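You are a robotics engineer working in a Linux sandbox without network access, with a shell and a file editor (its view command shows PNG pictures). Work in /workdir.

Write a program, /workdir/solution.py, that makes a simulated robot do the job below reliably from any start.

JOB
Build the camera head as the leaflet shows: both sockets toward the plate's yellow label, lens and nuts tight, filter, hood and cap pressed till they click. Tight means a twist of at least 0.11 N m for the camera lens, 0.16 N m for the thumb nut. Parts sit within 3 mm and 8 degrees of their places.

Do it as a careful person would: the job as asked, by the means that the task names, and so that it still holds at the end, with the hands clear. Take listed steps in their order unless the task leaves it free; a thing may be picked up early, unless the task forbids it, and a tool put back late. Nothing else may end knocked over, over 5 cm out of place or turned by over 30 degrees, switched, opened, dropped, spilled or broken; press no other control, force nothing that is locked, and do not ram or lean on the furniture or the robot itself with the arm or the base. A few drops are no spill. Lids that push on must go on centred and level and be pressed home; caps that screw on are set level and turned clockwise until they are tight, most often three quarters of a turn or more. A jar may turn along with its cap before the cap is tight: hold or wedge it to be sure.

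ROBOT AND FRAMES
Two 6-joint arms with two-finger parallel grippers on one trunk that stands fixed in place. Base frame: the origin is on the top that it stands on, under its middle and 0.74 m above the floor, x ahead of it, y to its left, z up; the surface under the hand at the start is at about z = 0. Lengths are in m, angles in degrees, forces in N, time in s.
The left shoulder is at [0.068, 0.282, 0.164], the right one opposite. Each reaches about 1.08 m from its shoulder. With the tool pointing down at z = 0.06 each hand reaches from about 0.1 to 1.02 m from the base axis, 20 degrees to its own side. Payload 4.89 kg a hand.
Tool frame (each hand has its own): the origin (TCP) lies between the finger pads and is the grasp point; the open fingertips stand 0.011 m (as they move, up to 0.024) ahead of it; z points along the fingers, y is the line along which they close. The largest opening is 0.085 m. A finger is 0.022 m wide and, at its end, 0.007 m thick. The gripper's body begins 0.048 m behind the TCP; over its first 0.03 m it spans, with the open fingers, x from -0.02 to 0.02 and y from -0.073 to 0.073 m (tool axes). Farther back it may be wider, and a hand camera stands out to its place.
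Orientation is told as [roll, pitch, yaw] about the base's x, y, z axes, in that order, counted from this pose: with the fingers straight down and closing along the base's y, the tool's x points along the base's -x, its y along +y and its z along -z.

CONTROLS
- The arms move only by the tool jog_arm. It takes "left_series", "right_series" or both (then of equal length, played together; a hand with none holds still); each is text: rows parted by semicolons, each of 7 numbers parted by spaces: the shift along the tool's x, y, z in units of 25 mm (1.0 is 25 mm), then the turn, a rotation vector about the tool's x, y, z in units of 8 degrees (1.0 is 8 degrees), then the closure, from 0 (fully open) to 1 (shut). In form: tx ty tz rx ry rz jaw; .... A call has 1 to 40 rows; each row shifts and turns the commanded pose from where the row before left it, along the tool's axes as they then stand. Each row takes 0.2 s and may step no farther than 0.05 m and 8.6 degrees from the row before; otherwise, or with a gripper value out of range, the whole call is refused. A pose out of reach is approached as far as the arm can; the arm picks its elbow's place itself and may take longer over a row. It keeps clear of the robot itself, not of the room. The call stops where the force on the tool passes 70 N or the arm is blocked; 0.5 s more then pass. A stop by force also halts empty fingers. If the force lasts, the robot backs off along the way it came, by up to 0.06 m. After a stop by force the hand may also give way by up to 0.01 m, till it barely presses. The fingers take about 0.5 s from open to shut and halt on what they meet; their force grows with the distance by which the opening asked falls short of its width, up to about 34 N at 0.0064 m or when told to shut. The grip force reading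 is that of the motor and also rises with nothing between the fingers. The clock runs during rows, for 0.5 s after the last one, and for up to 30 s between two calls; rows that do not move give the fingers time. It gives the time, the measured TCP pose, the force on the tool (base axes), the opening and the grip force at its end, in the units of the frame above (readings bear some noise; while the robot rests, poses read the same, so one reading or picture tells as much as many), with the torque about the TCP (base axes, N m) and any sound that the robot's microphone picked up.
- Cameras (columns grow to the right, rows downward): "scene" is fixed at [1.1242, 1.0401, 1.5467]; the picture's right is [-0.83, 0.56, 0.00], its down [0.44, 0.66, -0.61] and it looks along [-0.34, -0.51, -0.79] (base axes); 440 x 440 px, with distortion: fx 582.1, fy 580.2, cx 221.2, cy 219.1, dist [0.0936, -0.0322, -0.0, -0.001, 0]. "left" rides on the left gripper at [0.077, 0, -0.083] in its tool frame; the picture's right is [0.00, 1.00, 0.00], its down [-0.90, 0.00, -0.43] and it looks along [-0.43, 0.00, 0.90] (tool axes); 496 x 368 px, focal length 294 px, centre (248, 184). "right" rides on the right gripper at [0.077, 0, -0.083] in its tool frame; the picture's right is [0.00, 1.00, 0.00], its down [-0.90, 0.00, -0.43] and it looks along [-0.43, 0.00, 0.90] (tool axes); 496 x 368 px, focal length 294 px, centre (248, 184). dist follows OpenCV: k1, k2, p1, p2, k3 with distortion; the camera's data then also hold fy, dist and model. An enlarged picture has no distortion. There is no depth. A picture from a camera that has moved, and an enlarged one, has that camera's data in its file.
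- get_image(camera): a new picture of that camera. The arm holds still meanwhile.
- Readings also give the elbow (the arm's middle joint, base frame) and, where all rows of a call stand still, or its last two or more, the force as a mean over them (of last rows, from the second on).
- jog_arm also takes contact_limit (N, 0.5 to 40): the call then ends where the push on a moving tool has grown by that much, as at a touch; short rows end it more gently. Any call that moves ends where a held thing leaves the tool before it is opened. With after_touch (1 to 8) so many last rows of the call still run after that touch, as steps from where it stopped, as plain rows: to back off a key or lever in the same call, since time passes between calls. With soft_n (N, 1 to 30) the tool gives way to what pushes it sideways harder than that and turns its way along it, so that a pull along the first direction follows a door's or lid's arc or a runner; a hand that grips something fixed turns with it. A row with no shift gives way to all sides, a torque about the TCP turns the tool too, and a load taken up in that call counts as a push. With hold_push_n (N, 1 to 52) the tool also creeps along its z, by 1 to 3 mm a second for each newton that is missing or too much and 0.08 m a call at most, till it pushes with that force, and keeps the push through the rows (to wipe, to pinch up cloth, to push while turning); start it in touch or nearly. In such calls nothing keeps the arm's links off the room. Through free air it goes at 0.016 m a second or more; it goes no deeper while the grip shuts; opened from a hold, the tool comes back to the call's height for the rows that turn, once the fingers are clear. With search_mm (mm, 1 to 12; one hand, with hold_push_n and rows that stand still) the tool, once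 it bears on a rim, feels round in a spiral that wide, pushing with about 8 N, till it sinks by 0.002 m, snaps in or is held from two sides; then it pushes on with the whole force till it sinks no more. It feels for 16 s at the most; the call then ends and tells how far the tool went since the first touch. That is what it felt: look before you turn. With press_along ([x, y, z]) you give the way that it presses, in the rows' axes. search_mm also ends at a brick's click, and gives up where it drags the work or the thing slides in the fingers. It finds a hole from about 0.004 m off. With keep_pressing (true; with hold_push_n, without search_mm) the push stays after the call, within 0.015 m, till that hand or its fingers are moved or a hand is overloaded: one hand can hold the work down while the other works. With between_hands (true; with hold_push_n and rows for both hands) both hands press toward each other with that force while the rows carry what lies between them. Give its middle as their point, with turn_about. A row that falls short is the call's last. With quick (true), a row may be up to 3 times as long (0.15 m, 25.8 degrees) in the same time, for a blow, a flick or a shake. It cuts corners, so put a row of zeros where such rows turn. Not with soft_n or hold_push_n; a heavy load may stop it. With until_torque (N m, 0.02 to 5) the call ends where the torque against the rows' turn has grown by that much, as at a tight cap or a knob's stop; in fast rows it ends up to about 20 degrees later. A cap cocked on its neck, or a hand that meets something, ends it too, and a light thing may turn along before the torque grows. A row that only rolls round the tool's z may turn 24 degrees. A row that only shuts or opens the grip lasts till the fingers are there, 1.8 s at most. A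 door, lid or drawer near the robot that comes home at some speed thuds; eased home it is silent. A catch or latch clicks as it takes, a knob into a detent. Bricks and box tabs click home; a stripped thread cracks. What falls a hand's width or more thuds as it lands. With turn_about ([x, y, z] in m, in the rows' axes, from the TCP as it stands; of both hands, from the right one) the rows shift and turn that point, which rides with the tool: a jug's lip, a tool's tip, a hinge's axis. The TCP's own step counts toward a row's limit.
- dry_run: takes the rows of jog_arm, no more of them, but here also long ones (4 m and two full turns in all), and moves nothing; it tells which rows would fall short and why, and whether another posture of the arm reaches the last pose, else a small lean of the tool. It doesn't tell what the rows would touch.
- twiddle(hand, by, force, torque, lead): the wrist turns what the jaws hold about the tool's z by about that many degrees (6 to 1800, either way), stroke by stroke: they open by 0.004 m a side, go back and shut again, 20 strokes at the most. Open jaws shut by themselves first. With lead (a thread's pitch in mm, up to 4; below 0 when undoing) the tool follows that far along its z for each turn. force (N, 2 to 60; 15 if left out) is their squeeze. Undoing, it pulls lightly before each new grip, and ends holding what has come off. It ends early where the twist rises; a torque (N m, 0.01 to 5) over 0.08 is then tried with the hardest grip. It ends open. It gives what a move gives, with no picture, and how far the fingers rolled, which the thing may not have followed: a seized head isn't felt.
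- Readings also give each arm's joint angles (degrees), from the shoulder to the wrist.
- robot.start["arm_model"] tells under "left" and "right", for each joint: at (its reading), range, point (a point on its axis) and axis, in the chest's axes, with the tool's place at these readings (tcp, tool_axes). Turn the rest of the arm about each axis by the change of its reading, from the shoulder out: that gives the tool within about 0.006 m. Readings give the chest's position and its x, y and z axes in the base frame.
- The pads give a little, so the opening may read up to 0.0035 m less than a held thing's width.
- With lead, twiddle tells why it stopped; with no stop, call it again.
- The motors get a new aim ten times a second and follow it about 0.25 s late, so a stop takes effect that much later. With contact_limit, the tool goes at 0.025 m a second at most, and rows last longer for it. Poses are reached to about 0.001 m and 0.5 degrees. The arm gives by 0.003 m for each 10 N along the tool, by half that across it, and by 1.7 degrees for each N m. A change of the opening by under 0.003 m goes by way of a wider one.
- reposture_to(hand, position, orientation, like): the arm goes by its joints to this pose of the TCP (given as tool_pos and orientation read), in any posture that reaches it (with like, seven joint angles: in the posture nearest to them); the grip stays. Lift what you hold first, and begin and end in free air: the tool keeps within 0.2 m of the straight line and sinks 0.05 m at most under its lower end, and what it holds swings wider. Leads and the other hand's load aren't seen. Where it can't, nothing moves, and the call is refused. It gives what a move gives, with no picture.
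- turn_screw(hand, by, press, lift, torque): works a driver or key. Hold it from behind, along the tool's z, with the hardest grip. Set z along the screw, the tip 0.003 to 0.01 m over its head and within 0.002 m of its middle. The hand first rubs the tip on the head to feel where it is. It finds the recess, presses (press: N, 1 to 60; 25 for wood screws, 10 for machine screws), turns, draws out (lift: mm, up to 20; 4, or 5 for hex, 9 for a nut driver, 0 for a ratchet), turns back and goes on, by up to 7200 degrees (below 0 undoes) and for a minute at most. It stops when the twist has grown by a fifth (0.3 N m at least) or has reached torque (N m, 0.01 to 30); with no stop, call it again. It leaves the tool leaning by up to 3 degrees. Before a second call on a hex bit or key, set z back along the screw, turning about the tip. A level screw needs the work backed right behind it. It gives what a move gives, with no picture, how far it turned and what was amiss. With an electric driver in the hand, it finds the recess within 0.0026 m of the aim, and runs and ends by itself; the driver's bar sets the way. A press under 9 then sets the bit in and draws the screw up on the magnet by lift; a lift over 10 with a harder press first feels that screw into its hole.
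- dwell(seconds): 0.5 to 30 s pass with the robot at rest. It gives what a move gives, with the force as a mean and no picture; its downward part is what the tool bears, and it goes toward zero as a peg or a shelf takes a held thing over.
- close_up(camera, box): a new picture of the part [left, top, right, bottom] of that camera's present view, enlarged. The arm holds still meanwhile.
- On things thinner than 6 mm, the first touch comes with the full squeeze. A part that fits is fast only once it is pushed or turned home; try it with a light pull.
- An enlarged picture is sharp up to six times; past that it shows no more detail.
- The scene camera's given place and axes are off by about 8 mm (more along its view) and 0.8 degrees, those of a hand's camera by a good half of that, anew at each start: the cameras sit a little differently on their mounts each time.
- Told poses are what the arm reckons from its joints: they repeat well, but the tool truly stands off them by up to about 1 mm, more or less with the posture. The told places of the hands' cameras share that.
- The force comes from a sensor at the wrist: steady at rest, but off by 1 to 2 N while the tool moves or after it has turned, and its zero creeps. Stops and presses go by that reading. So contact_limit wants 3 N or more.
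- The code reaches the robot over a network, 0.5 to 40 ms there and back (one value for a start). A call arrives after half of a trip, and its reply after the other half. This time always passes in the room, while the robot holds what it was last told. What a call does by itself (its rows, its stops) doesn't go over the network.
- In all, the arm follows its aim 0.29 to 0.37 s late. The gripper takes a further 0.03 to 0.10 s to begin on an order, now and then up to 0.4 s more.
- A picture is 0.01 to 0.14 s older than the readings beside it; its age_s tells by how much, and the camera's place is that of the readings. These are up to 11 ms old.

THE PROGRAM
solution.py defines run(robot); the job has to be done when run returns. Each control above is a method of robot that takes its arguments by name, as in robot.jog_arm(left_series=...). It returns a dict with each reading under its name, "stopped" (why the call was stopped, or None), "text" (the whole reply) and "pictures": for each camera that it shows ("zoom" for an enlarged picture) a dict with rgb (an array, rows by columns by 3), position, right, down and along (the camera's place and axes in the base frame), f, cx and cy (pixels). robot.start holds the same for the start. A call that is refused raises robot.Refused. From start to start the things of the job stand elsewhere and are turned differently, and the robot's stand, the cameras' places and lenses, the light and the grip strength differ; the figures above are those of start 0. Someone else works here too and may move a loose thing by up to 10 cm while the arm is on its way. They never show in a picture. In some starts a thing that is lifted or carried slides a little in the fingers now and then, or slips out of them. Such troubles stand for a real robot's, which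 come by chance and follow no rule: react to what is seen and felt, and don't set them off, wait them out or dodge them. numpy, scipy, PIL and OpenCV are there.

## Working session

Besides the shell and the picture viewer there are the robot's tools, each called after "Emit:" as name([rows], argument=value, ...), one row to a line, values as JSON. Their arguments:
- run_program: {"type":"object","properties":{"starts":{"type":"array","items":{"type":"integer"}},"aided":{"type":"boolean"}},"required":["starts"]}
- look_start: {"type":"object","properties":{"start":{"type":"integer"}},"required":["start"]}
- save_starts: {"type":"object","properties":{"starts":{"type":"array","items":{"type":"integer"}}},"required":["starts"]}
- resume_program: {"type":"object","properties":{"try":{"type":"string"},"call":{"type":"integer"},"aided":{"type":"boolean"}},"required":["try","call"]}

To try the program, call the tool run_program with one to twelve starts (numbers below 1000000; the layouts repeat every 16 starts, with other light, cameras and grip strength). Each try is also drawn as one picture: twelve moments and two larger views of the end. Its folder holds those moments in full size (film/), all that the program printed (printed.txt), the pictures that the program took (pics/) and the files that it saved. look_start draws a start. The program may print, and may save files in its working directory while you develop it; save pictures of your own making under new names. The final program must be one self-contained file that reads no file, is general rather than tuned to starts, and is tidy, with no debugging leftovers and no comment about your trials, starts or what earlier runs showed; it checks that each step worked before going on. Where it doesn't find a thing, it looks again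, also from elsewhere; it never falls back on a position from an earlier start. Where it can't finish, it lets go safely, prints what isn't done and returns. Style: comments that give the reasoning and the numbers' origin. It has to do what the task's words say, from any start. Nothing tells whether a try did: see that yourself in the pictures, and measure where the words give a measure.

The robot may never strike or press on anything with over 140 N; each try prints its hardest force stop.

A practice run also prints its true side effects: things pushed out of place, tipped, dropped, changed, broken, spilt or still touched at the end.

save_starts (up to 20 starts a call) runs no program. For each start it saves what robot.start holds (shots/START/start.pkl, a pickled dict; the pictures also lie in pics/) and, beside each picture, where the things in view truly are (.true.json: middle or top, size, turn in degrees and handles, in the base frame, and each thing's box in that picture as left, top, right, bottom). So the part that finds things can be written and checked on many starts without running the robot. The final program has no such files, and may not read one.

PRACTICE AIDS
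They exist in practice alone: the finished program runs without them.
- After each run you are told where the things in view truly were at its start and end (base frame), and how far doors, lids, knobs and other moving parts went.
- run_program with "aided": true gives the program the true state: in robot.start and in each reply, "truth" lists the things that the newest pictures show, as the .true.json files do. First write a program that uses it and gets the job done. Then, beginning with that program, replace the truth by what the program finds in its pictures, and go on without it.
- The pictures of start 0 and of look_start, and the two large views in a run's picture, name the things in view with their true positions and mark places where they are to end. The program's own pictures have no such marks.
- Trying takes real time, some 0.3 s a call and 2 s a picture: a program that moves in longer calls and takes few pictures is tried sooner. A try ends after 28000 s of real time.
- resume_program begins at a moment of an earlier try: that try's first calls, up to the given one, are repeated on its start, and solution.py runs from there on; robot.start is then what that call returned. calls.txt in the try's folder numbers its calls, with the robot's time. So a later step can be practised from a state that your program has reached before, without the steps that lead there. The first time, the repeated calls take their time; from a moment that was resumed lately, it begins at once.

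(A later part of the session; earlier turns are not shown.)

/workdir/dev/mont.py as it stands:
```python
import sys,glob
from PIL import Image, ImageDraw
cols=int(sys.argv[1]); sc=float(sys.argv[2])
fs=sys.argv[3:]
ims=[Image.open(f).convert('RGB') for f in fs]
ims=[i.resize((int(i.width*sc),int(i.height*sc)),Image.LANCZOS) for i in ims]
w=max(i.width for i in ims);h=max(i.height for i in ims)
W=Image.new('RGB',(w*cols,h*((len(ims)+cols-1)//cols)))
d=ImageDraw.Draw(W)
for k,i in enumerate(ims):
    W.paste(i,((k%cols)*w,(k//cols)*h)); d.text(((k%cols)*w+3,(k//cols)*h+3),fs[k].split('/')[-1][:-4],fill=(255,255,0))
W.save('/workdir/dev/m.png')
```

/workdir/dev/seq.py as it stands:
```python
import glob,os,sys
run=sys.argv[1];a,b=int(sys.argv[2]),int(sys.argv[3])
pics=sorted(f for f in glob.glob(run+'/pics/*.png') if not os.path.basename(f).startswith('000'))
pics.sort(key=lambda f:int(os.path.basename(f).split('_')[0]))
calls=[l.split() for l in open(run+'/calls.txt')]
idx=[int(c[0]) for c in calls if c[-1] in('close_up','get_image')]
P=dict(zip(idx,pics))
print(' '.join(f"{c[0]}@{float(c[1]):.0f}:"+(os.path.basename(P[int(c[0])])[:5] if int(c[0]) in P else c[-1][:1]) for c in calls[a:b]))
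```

View /workdir/runs/050_start648/film.png

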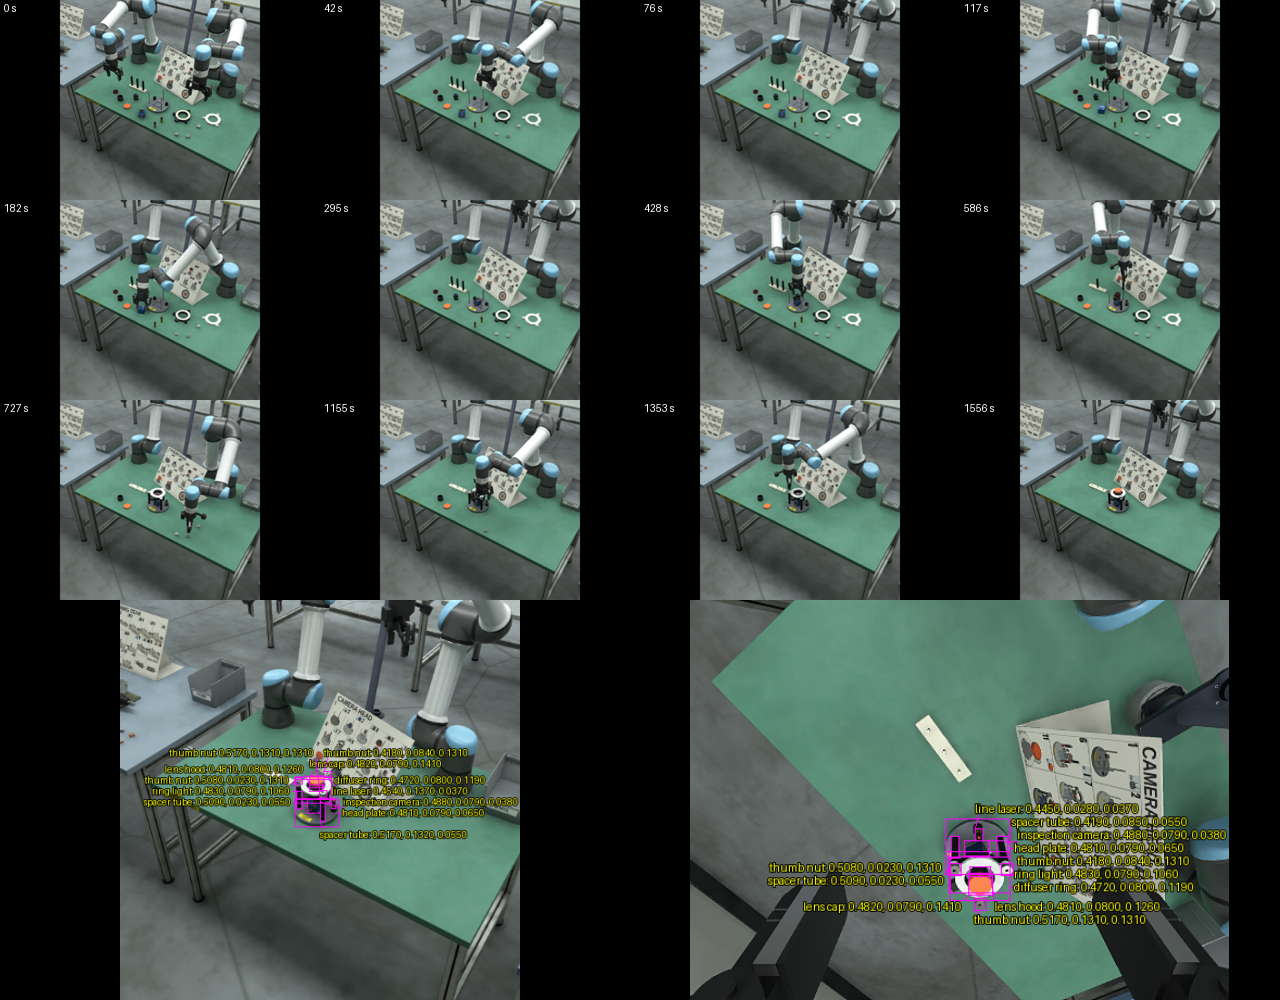

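```bash
cd /workdir && python3 dev/seq.py runs/050_start641 346 368; echo; python3 dev/seq.py runs/050_start646 0 470 | tr ' ' '\n' | grep -v ':j$' | tr '\n' ' '; echo; for s in 624 640 641 642 643 644 645 646 647 648 649 650; do echo $s $(grep -c twiddle runs/050_start$s/calls.txt) $(wc -l < runs/050_start$s/calls.txt); done; cat runs/050_start646/printed.txt
```

```text
347@907:j 348@968:t 349@1038:t 350@1039:j 351@1041:j 352@1041:394_z 353@1042:395_z 354@1046:j 355@1050:j 356@1050:398_z 357@1052:j 358@1052:400_z 359@1052:401_z 360@1054:j 361@1057:j 362@1068:t 363@1070:j 364@1072:j 365@1072:407_z 366@1072:408_z 367@1075:j 368@1075:410_z

3@8:004_r 5@15:007_r 6@15:008_z 9@19:011_z 11@22:014_z 13@28:017_z 15@31:019_z 19@42:025_z 21@46:027_z 23@51:030_z 25@54:032_z 28@63:036_r 30@69:039_r 31@69:040_z 32@70:041_z 33@70:042_z 34@71:043_z 35@72:044_z 36@72:045_z 37@72:046_z 38@72:047_z 39@73:048_z 40@73:049_z 41@74:050_z 42@74:051_z 43@74:052_z 44@74:054_z 45@74:055_z 48@81:059_l 49@81:060_z 50@81:061_z 51@84:062_z 52@84:063_z 53@84:064_z 56@92:068_r 57@95:069_z 58@95:071_z 59@95:072_z 60@95:073_z 61@96:074_z 64@104:078_l 65@107:079_z 66@108:081_z 69@117:085_z 71@120:087_z 75@126:092_z 77@130:094_z 79@132:097_z 86@144:105_z 87@145:106_z 89@148:109_z 93@154:113_z 95@160:116_z 97@161:118_z 100@165:121_z 105@241:t 106@277:t 109@280:133_z 110@280:134_z 112@284:136_z 116@290:140_z 118@295:143_z 120@296:145_z 126@305:151_z 127@305:152_z 130@315:156_z 132@318:158_z 136@323:162_z 138@326:164_z 140@328:166_z 147@340:174_z 148@340:175_z 150@344:177_z 154@348:181_z 156@354:184_z 158@356:186_z 165@370:193_z 166@370:194_z 169@380:198_z 171@383:200_z 175@388:204_z 177@393:206_z 179@394:208_z 187@410:217_z 188@410:218_z 190@414:220_z 194@419:225_z 196@423:227_z 198@424:229_z 206@441:238_z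 207@441:239_z 209@445:241_z 213@450:245_z 215@454:247_z 217@455:249_z 225@471:258_z 226@471:259_z 229@481:262_z 231@485:264_z 235@489:269_z 237@493:271_z 239@494:273_z 247@507:281_z 248@507:282_z 250@508:284_z 253@517:288_r 256@525:291_l 258@530:293_z 260@535:295_z 262@540:297_z 273@580:309_r 276@589:313_z 278@593:315_z 280@597:317_z 282@607:319_z 286@611:323_z 288@616:326_z 290@617:328_z 297@633:335_z 298@634:336_z 300@637:338_z 304@642:342_z 306@650:345_z 308@650:347_z 311@654:350_z 316@727:t 317@796:t 320@800:361_z 321@800:362_z 323@801:364_z 326@810:367_r 329@818:370_l 331@824:372_z 333@830:374_z 335@833:376_z 346@874:388_r 349@884:391_z 351@889:393_z 353@893:396_z 355@900:398_z 359@905:402_z 361@909:404_z 363@910:406_z 366@913:409_z 371@986:t 372@1054:t 375@1058:420_z 376@1058:421_z 378@1059:423_z 381@1068:426_r 384@1076:429_l 386@1080:431_z 388@1083:433_z 390@1087:435_z 402@1142:448_r 405@1151:451_z 407@1156:453_z 409@1160:455_z 411@1167:457_z 415@1172:462_z 417@1176:464_z 419@1177:466_z 422@1180:469_z 427@1254:t 428@1324:t 431@1327:480_z 432@1327:481_z 435@1337:484_z 437@1341:486_z 441@1346:490_z 443@1350:492_z 445@1351:494_z 451@1360:500_z 452@1360:501_z 454@1363:503_z 458@1367:507_z 460@1371:509_z 462@1372:511_z 468@1380:517_z 469@1380:518_z 
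624 8 388
640 8 369
641 9 427
642 8 366
643 8 385
644 8 363
645 10 391
646 8 470
647 8 482
648 8 557
649 9 498
650 8 376
The camera head is built.
```

View /workdir/runs/050_start646/film.png

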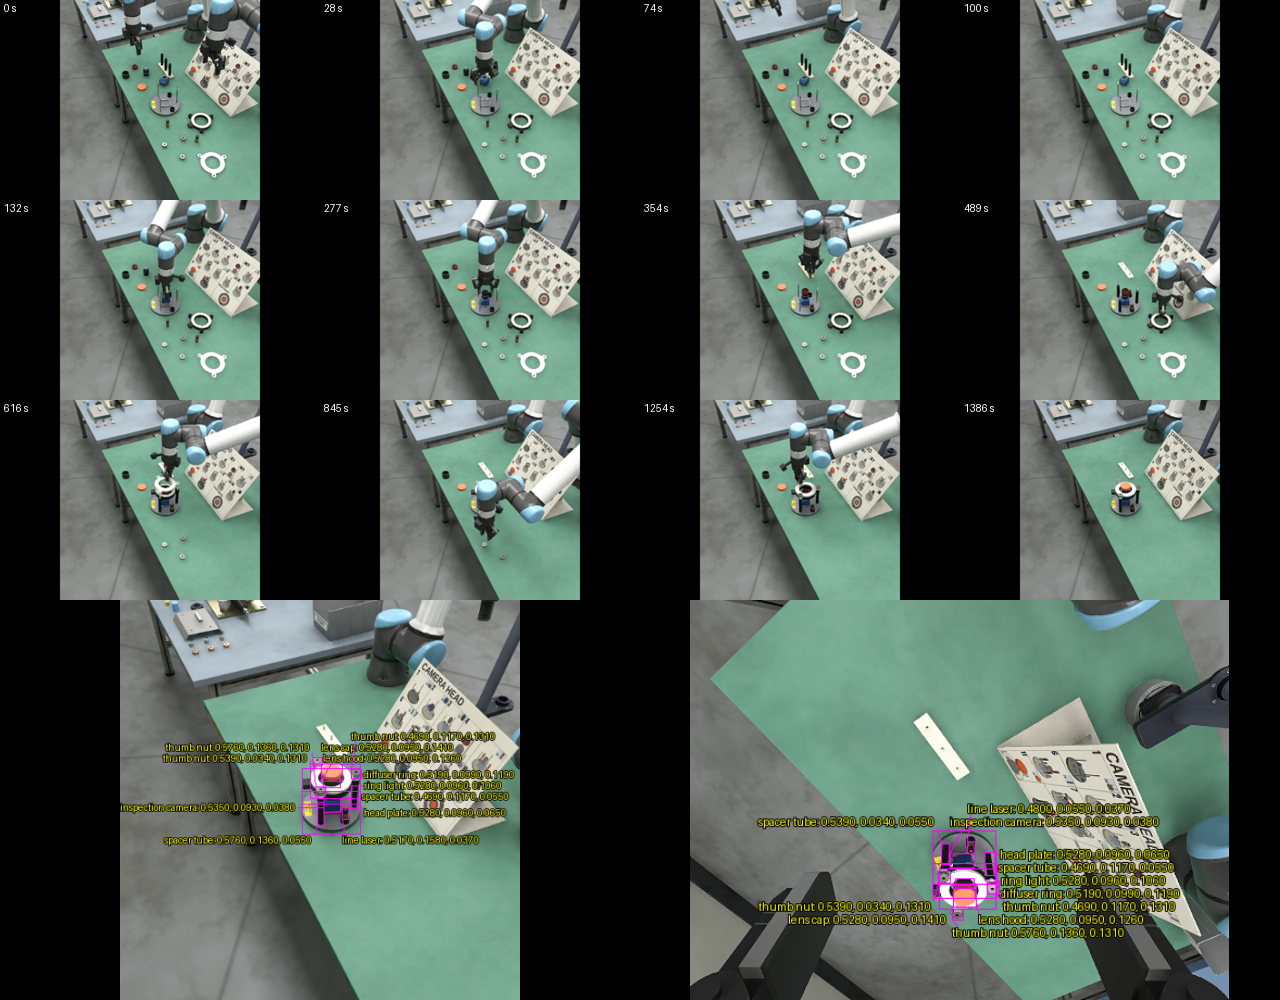

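```bash
cd /workdir && P=runs/050_start641/pics; python3 dev/mont.py 3 0.8 $P/394_z*.png $P/395_z*.png $P/401_z*.png $P/408_z*.png
```

```text
(no output)
```

View /workdir/dev/m.png

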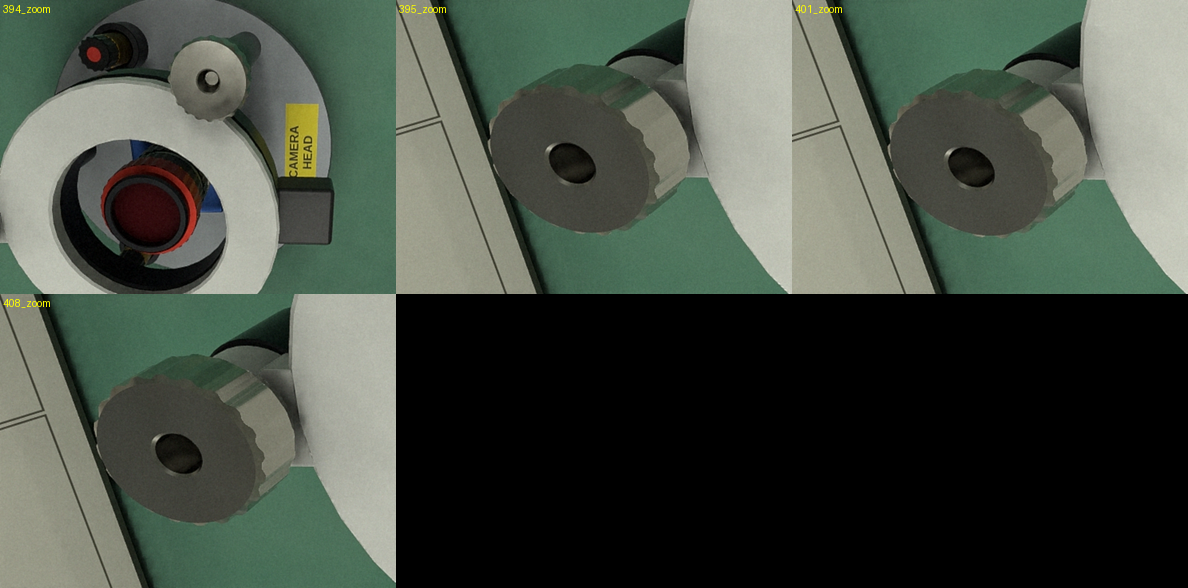

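```bash
cd /workdir && cat dev/replay.py && cat src/d_cal.py && sed -n 1,400p src/a_vision.py
```

```text
__name__='x'
exec(open('dev/t27.py').read())
def remount(run,plate):
    P=picsof(run);ks=sorted(P);M={}
    calls={int(c[0]):c[-1] for c in (l.split() for l in open(run+'/calls.txt'))}
    # calibration: four close-ups each separated by jogs
    z=[k for k in ks if 7<k<28 and calls[k]=='close_up'][:8]
    for side,sel in(('right',z[:4]),('left',z[4:])):
        it=iter(sel)
        h=NS(sign=1 if side=='left' else -1,side=side,mount=Pose(),move=lambda *a:None)
        h.look_at=lambda *a:view(P[next(it)],Pose())
        pl=calibrate(h,plate);M[side]=h.mount
    return P,M,pl


# ---------------------------------------------------------------- the hand cameras' true places

def vantage(x, y, z):
    """The tool pose that puts the hand camera at a point, with the fingers tipped out of the way below it."""
    R = turn([0, np.radians(16), 0]) @ FINGERS_DOWN
    return Pose(np.array([x, y, z]) - R @ HAND_CAMERA.p, R)


def calibrate(hand, plate):
    """Fits the camera's mount and the plate together to four views of the empty plate.

    Turning the wrist between the views tells an error of the mount from one of the plate's place.
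    Returns the plate's pose, or None if the views do not agree on it.
    """
    outline = np.vstack([LABEL, RIM, NEST])
    views, poses = [], []
    for yaw, x, y, z in ((0, 0, 70, 200), (-100, 10, 0, 180), (80, 10, 0, 180), (0, 10, -40, 180)):
        yaw, y = yaw * hand.sign, y * hand.sign
        hand.move(tool(plate.p * [1, 1, 0] + spin(yaw) @ [x, y, z] * MM, yaw))
        view = hand.look_at(PLATE, plate, 18)
        guess, _ = sight(view, PLATE, plate.p * [1, 1, 0], 0.03)
        if guess is None:
            return None
        pose, _ = fit_pose([view], PLATE.outline, guess, (5, 5, 8, 1, 1, 3), (5, 3, 1.5))
        pose, _ = fit_pose([view], lambda eye: outline, pose, (5, 5, 8, 1, 1, 3), (1.5, 1, 0.7))
        views.append(view)
        poses.append(pose)
    start = upright(poses[0].p * [1, 1, 0], poses[0].yaw)
    corners = np.array([0.07 * heading(a) + 0.014 * UP for a in range(0, 360, 90)])
    # The mount is off by some 6 mm and 0.6 degrees; the plate lies flat on the table.
    spread = np.array([6 * MM] * 3 + [np.radians(0.6)] * 3 + [0.02, 0.02, 0.7 * MM, 0.002, 0.002, 0.05])

    def mismatch(x):
        mount = Pose().nudged(x[:6])
        errors = [((view.told @ mount @ view.camera.inv() @ pose)(corners) - start.nudged(x[6:])(corners)).ravel()
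                  for view, pose in zip(views, poses)]
        return np.concatenate(errors + [0.5 * MM * x / spread]) / MM

    rough = least_squares(mismatch, np.zeros(12), x_scale=spread).x
    mount, start = Pose().nudged(rough[:6]), start.nudged(rough[6:])
    x, share = fit_edges(views, lambda eye: outline,
                         lambda x, view: (start.nudged(x[6:]), view.told @ mount.nudged(x[:6])), spread, (2, 1, 0.7))
    log("calibrate", hand.side, mount.nudged(x[:6]), start.nudged(x[6:]), share)
    if share < 0.75:
        return None
    hand.mount, plate = mount.nudged(x[:6]), start.nudged(x[6:])
    return upright(plate.p * [1, 1, 0], plate.yaw)
from dataclasses import dataclass
from functools import cache

import cv2
import numpy as np
from scipy.ndimage import gaussian_filter1d
from scipy.optimize import least_squares
from scipy.spatial.transform import Rotation

MM = 1e-3
UP = np.array([0.0, 0.0, 1.0])


# ---------------------------------------------------------------- poses

def turn(vector):
    return Rotation.from_rotvec(vector).as_matrix()


def spin(degrees):
    return turn(UP * np.radians(degrees))


def wrap(degrees, period=360.0):
    return (degrees + period / 2) % period - period / 2


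def heading(degrees):
    return np.array([np.cos(np.radians(degrees)), np.sin(np.radians(degrees)), 0.0])


class Pose:
    """A rigid frame: origin p (m) and axes as the columns of R."""

    def __init__(self, p=(0, 0, 0), R=np.eye(3)):
        self.p, self.R = np.array(p, float), np.array(R, float)

    def __matmul__(self, other):
        return Pose(self(other.p), self.R @ other.R)

    def __call__(self, points):
        return np.asarray(points, float) @ self.R.T + self.p

    def inv(self):
        return Pose(-self.p @ self.R, self.R.T)

    def shifted(self, by):
        return Pose(self.p + by, self.R)

    def nudged(self, x):
        """Shifted by x[:3] and turned about its own origin by x[3:6], both in the outer axes."""
        return Pose(self.p + x[:3], turn(x[3:6]) @ self.R)

    @property
    def yaw(self):
        return np.degrees(np.arctan2(self.R[1, 0], self.R[0, 0]))

    @property
    def tilt(self):
        return np.degrees(np.arccos(np.clip(self.R[2, 2], -1, 1)))


def upright(p, yaw=0.0):
    return Pose(p, spin(yaw))


# ---------------------------------------------------------------- pictures

# Colour differences that an edge shows from its inner to its outer side.
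BRIGHT = np.array([1, 1, 1]) / 3
DARK = -BRIGHT
YELLOW = np.array([0.5, 0.5, -1.0])
RED = np.array([1.0, -0.5, -0.5])
BLUE = np.array([-0.3, -0.7, 1.0])
OFF_MAT = np.array([1.0, -1.3, 0.3])      # blind to grey, so shadows and glints count little
ANY = np.zeros(3)
MAT_COLOUR = np.array([88.0, 138.0, 110.0])   # the mat under neutral light; pictures are balanced to it


def ramp(value, low, high):
    return np.clip((value - low) / (high - low), 0, 1)


def mat_balance(rgb):
    """Gains that give the green mat its usual colour, or None where little of it shows."""
    pixels = rgb[::3, ::3].reshape(-1, 3).astype(float)
    r, g, b = pixels.T
    green = (g > 1.2 * r) & (g > b) & (g > 40)
    return MAT_COLOUR / np.median(pixels[green], axis=0) if green.mean() > 0.15 else None


class View:
    """One picture with its camera. `mount` is the camera's true pose in its told frame."""

    def __init__(self, picture, gains, mount=Pose()):
        self.raw, self.image = picture["rgb"].astype(np.float32), (picture["rgb"] * gains).astype(np.float32)
        u, _, vt = np.linalg.svd(np.column_stack([picture[k] for k in ("right", "down", "along")]))
        self.told = Pose(picture["position"], u @ vt)
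        self.camera = self.told @ mount
        self.f = picture["f"]
        self.centre = np.array([picture["cx"], picture["cy"]]) - 0.5   # told from the picture's corner
        self.hidden = np.zeros(self.image.shape[:2], bool)      # pixels that belong to known things
        self._classes = None

    def pixels(self, points, camera=None):
        camera = camera or self.camera
        d = (points - camera.p) @ camera.R
        return self.centre + self.f * d[..., :2] / np.maximum(d[..., 2:], 1e-3)

    def inside(self, uv, margin=3):
        height, width = self.image.shape[:2]
        within = (uv > margin).all(-1) & (uv < [width - 1 - margin, height - 1 - margin]).all(-1)
        u, v = (uv * within[..., None]).astype(int).T
        return within & ~self.hidden[v, u].T

    def classes(self, name):
        """How well each pixel fits a colour class, 0 to 1; a leading '-' asks for the opposite."""
        if self._classes is None:
            # In bright light a coloured face clips in its main channel; that is made good by a quarter.
            clipped = ramp(self.raw, 240, 255) * ramp(-self.raw.min(2, keepdims=True), -215, -185)
            r, g, b = cv2.split(cv2.GaussianBlur(self.image * (1 + clipped / 4), (0, 0), 0.6))
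            light = (r + g + b) / 3
            green = (g - r) / (g + r + 20)        # 0.2 on the mat, 0 on grey things
            blue = ramp((b - g) / (b + g + 20), 0.06, 0.15)
            warm = ramp(-green, 0.08, 0.2)
            yellow = ramp((np.minimum(r, g) - b) / (light + 20), 0.2, 0.4) * (1 - warm)
            mat = ramp(green, 0.07, 0.14) * (1 - blue)
            grey = (1 - mat) * (1 - warm) * (1 - blue) * (1 - yellow)
            black = ramp(-light, -115, -90) * (1 - warm) * (1 - ramp(green, 0.1, 0.18))
            self._classes = {
                "mat": mat, "blue": blue, "red": warm, "grey": grey, "metal": (1 - mat) * (1 - blue),
                "yellow": yellow * ramp(light, 90, 120),
                "brass": ramp((g - b) / (g + b + 20), 0.17, 0.27) * ramp(green, -0.25, -0.18),
                "dark": ramp(-light, -105, -80), "light": light / 255,
                "navy": np.maximum(blue, ramp((b - r) / (b + r + 20), 0.2, 0.3)),       # blue that mirrors the mat
                "black": black,
                "soot": np.maximum(black, ramp(-light, -60, -45)),      # black sides mirror the mat a little
                "pale": grey * ramp(light, 45, 75),
                "white": (1 - mat) * (1 - warm) * (1 - blue) * ramp(light, 125, 160),
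            }
        return 1 - self._classes[name[1:]] if name[0] == "-" else self._classes[name]

    def sample(self, name, points):
        """The class's value at points of the room; 0 where they lie outside the picture."""
        uv = self.pixels(points).astype(np.float32).reshape(-1, points.shape[-2], 2)
        values = cv2.remap(self.classes(name), uv[..., 0], uv[..., 1], cv2.INTER_LINEAR)
        return values.reshape(points.shape[:-1])


def search(view, zones, centre, half, cell):
    """Places near `centre` where an upright part shows its rings of colour: [(score, point)], best first.

    Each zone (z, inner radius, outer radius, class; mm) is read in the level plane at its own
    height, which undoes the perspective. The score is the geometric mean over the zones.
    """
    rim = int(max(zone[2] for zone in zones) * MM / cell) + 1
    nx, ny = (np.broadcast_to(half, 2) / cell).astype(int) + rim
    gx, gy = np.meshgrid(np.arange(-nx, nx + 1) * cell, np.arange(-ny, ny + 1) * cell, indexing="ij")
    radius = np.hypot(*np.mgrid[-rim:rim + 1, -rim:rim + 1]) * cell / MM
    score = 1.0
    for z, inner, outer, name in zones:
        plane = np.dstack([gx, gy, np.full_like(gx, z * MM)]) + centre
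        ring = ((radius >= inner) & (radius <= outer)).astype(np.float32)
        mean = cv2.filter2D(view.sample(name, plane), -1, ring / ring.sum(), borderType=cv2.BORDER_CONSTANT)
        score = score * np.maximum(mean, 0)
    score = score[rim:-rim, rim:-rim] ** (1 / len(zones))
    gx, gy = gx[rim:-rim, rim:-rim], gy[rim:-rim, rim:-rim]
    found = []
    while len(found) < 20 and score.max() > 0.3:
        i = np.unravel_index(score.argmax(), score.shape)
        found.append((float(score[i]), centre + [gx[i], gy[i], 0]))
        score[np.hypot(gx - gx[i], gy - gy[i]) < rim * cell] = 0
    return found


def search_yaw(view, marks, place, period=360):
    """The turn of an upright part at which its marks (x, y, z, radius, class; mm) show best."""
    yaws = np.arange(-period / 2, period / 2, 1.0)
    turns = np.array([spin(a) for a in yaws])
    pattern = np.array([[0, 0, 0]] + [r * heading(a) for r in (0.5, 1) for a in range(0, 360, 45)])
    score = 0
    for x, y, z, radius, name in marks:
        points = ([x, y, z] + radius * pattern) * MM
        score = score + view.sample(name, np.einsum("aij,nj->ani", turns, points) + place).mean(1)
    return yaws[gaussian_filter1d(score, 1.5, mode="wrap").argmax()]


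# ---------------------------------------------------------------- fitting outlines
# An outline is an array of edge points: place (3), tangent (3; the inner side lies to its left),
# the normal of the face that must look at the camera (3), and the colour difference (3).
NEAR, FAR = 1, -1


def edge_points(places, tangents, faces, colour):
    n = len(places)
    return np.hstack([places * MM] + [np.broadcast_to(a, (n, 3)) for a in (tangents, faces, colour)])


def circle(radius, z, colour, half=0, at=(0, 0), n=48):
    """A level circle (mm); `half` keeps only the side NEAR to the camera or FAR from it."""
    out = np.array([heading(a) for a in (np.arange(n) + 0.5) * 360 / n])
    return edge_points(radius * out + [at[0], at[1], z], np.cross(UP, out), half * out if half else UP, colour)


def line(a, b, colour, n, face=UP):
    a, b = np.array(a, float), np.array(b, float)
    return edge_points(a + (b - a) * np.linspace(0.12, 0.88, n)[:, None], (b - a) / np.linalg.norm(b - a),
                       face, colour)


def rectangle(x0, x1, y0, y1, z, colour, pitch=3.5):
    corners = np.array([[x0, y0, z], [x1, y0, z], [x1, y1, z], [x0, y1, z], [x0, y0, z]], float)
    return np.vstack([line(a, b, colour, max(2, int(np.linalg.norm(b - a) / pitch)))
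                      for a, b in zip(corners, corners[1:])])


def flanks(radius, z0, z1, colour, eye, at=(0, 0), n=16):
    """The two contour lines of an upright cylinder (mm) as seen from `eye` (m, in the part's frame)."""
    dx, dy = eye[:2] / MM - at
    if np.hypot(dx, dy) < 2 * radius:
        return np.zeros((0, 12))
    toward, apart = np.degrees(np.arctan2(dy, dx)), np.degrees(np.arccos(radius / np.hypot(dx, dy)))
    lines = []
    for sign, ends in ((1, (z0, z1)), (-1, (z1, z0))):
        foot = radius * heading(toward + sign * apart) + [at[0], at[1], 0]
        lines.append(line(foot + UP * ends[0], foot + UP * ends[1], colour, n, heading(toward)))
    return np.vstack(lines)


def find_edges(view, camera, pose, outline, reach):
    """Looks across each outline point, `reach` pixels either way, for the edge that belongs to it."""
    places = pose(outline[:, :3])
    uv = view.pixels(places, camera)
    along = view.pixels(places + 0.1 * MM * outline[:, 3:6] @ pose.R.T, camera) - uv
    along /= np.linalg.norm(along, axis=1, keepdims=True) + 1e-12
    inward = np.column_stack([along[:, 1], -along[:, 0]])
    steps = np.arange(-reach - 2, reach + 2.01, 0.5)
    profile = 0
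    for k in (-1, 0, 1):
        at = (uv[:, None] + steps[:, None] * inward[:, None] + k * along[:, None]).astype(np.float32)
        profile = profile + cv2.remap(view.image, at[..., 0], at[..., 1], cv2.INTER_LINEAR,
                                      borderMode=cv2.BORDER_REPLICATE) / 3
    slope = 2 * gaussian_filter1d(profile, 1.4, axis=1, order=1)
    colour = outline[:, 9:]
    rise = np.where(colour.any(1)[:, None], (slope * colour[:, None]).sum(2), np.linalg.norm(slope, axis=2) / 2)
    peak = np.zeros(rise.shape, bool)
    peak[:, 4:-4] = (rise[:, 4:-4] >= rise[:, 5:-3]) & (rise[:, 4:-4] > rise[:, 3:-5])
    best = np.clip((rise * peak * np.exp(-0.5 * (steps / (0.8 * reach)) ** 2)).argmax(1), 1, len(steps) - 2)
    rows = np.arange(len(best))
    a, b, c = rise[rows, best - 1], rise[rows, best], rise[rows, best + 1]
    offset = steps[best] + 0.5 * np.clip(0.5 * (a - c) / (a - 2 * b + c - 1e-9), -1, 1)
    expected = view.inside(uv) & (((camera.p - places) * (outline[:, 6:9] @ pose.R.T)).sum(1) > 0)
    # 2.5 grey levels a pixel stands clear of the grain once three profiles are averaged.
    return uv + offset[:, None] * inward, inward, expected, expected & peak[rows, best] & (b > 2.5)


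def edge_hits(view, pose, outline):
    """For each outline point that should show: whether an edge lies within 0.6 mm or a pixel of it."""
    close = max(1.0, 0.6 * MM * view.f / np.linalg.norm(pose.p - view.camera.p))
    uv, _, shown, ok = find_edges(view, view.camera, pose, outline, 2 * close)
    return (ok & (np.linalg.norm(uv - view.pixels(pose(outline[:, :3])), axis=1) < close))[shown]


def fit_edges(views, outline, unpack, spread, reaches):
    """Robust Gauss-Newton fit of an outline to the edges in some views.

    unpack(x, view) gives the part's pose and the camera's for the unknowns x; `spread` is how far
    each of them may be from zero. The search narrows through `reaches` (mm at the part).
    Returns x and the share of the expected points that lie on an edge.
    """
    spread = np.asarray(spread, float)
    x = np.zeros(len(spread))
    for reach in reaches:
        seen, expected = [], 0
        for view in views:
            pose, camera = unpack(x, view)
            points = outline(pose.inv()(camera.p))
            scale = view.f * MM / np.linalg.norm(pose(points[:, :3].mean(0)) - camera.p)
            pixels = max(2.0, reach * scale)
            uv, inward, shown, ok = find_edges(view, camera, pose, points, pixels)
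            seen.append((view, points[ok, :3], uv[ok], inward[ok], max(0.4, pixels / 5), max(0.9, 0.25 * scale)))
            expected += shown.sum()

        def misses(y):
            out = []
            for view, places, uv, inward, _, _ in seen:
                pose, camera = unpack(y, view)
                out.append(((view.pixels(pose(places), camera) - uv) * inward).sum(1))
            return np.concatenate(out)

        soft, close = (np.concatenate([np.full(len(s[1]), s[k]) for s in seen]) for k in (4, 5))
        for _ in range(4):
            r = misses(x)
            J = np.column_stack([(misses(x + 1e-6 * e) - r) / 1e-6 for e in np.eye(len(x))])
            # Neighbouring points share their errors, so each counts as good to twice `soft` only.
            w = 1 / (1 + (r / soft) ** 2) / (2 * soft) ** 2
            x = x - np.linalg.solve(J.T * w @ J + np.diag(spread ** -2), J.T * w @ r + x / spread ** 2)
    return x, (np.abs(misses(x)) < close).sum() / max(expected, 20)


def fit_pose(views, outline, guess, spread, reaches=(2.0, 1.0, 0.5, 0.4)):
    """The pose near `guess` that fits best; `spread` in mm and degrees along the base's axes."""
    spread = np.concatenate([np.multiply(spread[:3], MM), np.radians(spread[3:])])
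    x, share = fit_edges(views, outline, lambda x, view: (guess.nudged(x), view.camera), spread, reaches)
    return guess.nudged(x), share


def scan(view, outline, poses, blur):
    """How well an outline lies on edges, 0 to 1, at each of many like poses; `blur` (mm) suits their spacing."""
    middle = poses[len(poses) // 2]
    points = outline(middle.inv()(view.camera.p))
    points = points[((view.camera.p - middle(points[:, :3])) * (points[:, 6:9] @ middle.R.T)).sum(1) > 0]
    R, p = np.array([pose.R for pose in poses]), np.array([pose.p for pose in poses])
    places = points[:, :3] @ R.transpose(0, 2, 1) + p[:, None]
    uv = view.pixels(places)
    along = view.pixels(places + 0.1 * MM * points[:, 3:6] @ R.transpose(0, 2, 1)) - uv
    sigma = max(0.8, blur * MM * view.f / np.linalg.norm(middle.p - view.camera.p))
    inward = 1.5 * sigma * along[..., ::-1] * [1, -1] / (np.linalg.norm(along, axis=2, keepdims=True) + 1e-12)
    image = cv2.GaussianBlur(view.image, (0, 0), sigma)
    inner, outer = (cv2.remap(image, at.astype(np.float32), None, cv2.INTER_LINEAR, borderMode=cv2.BORDER_REPLICATE)
                    for at in (uv + inward, uv - inward))
    step, colour = inner - outer, points[:, 9:]
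    rise = np.where(colour.any(1), np.maximum((step * colour).sum(2), 0), np.linalg.norm(step, axis=2) / 2)
    return (rise / (rise + 25) * view.inside(uv)).mean(1)
```

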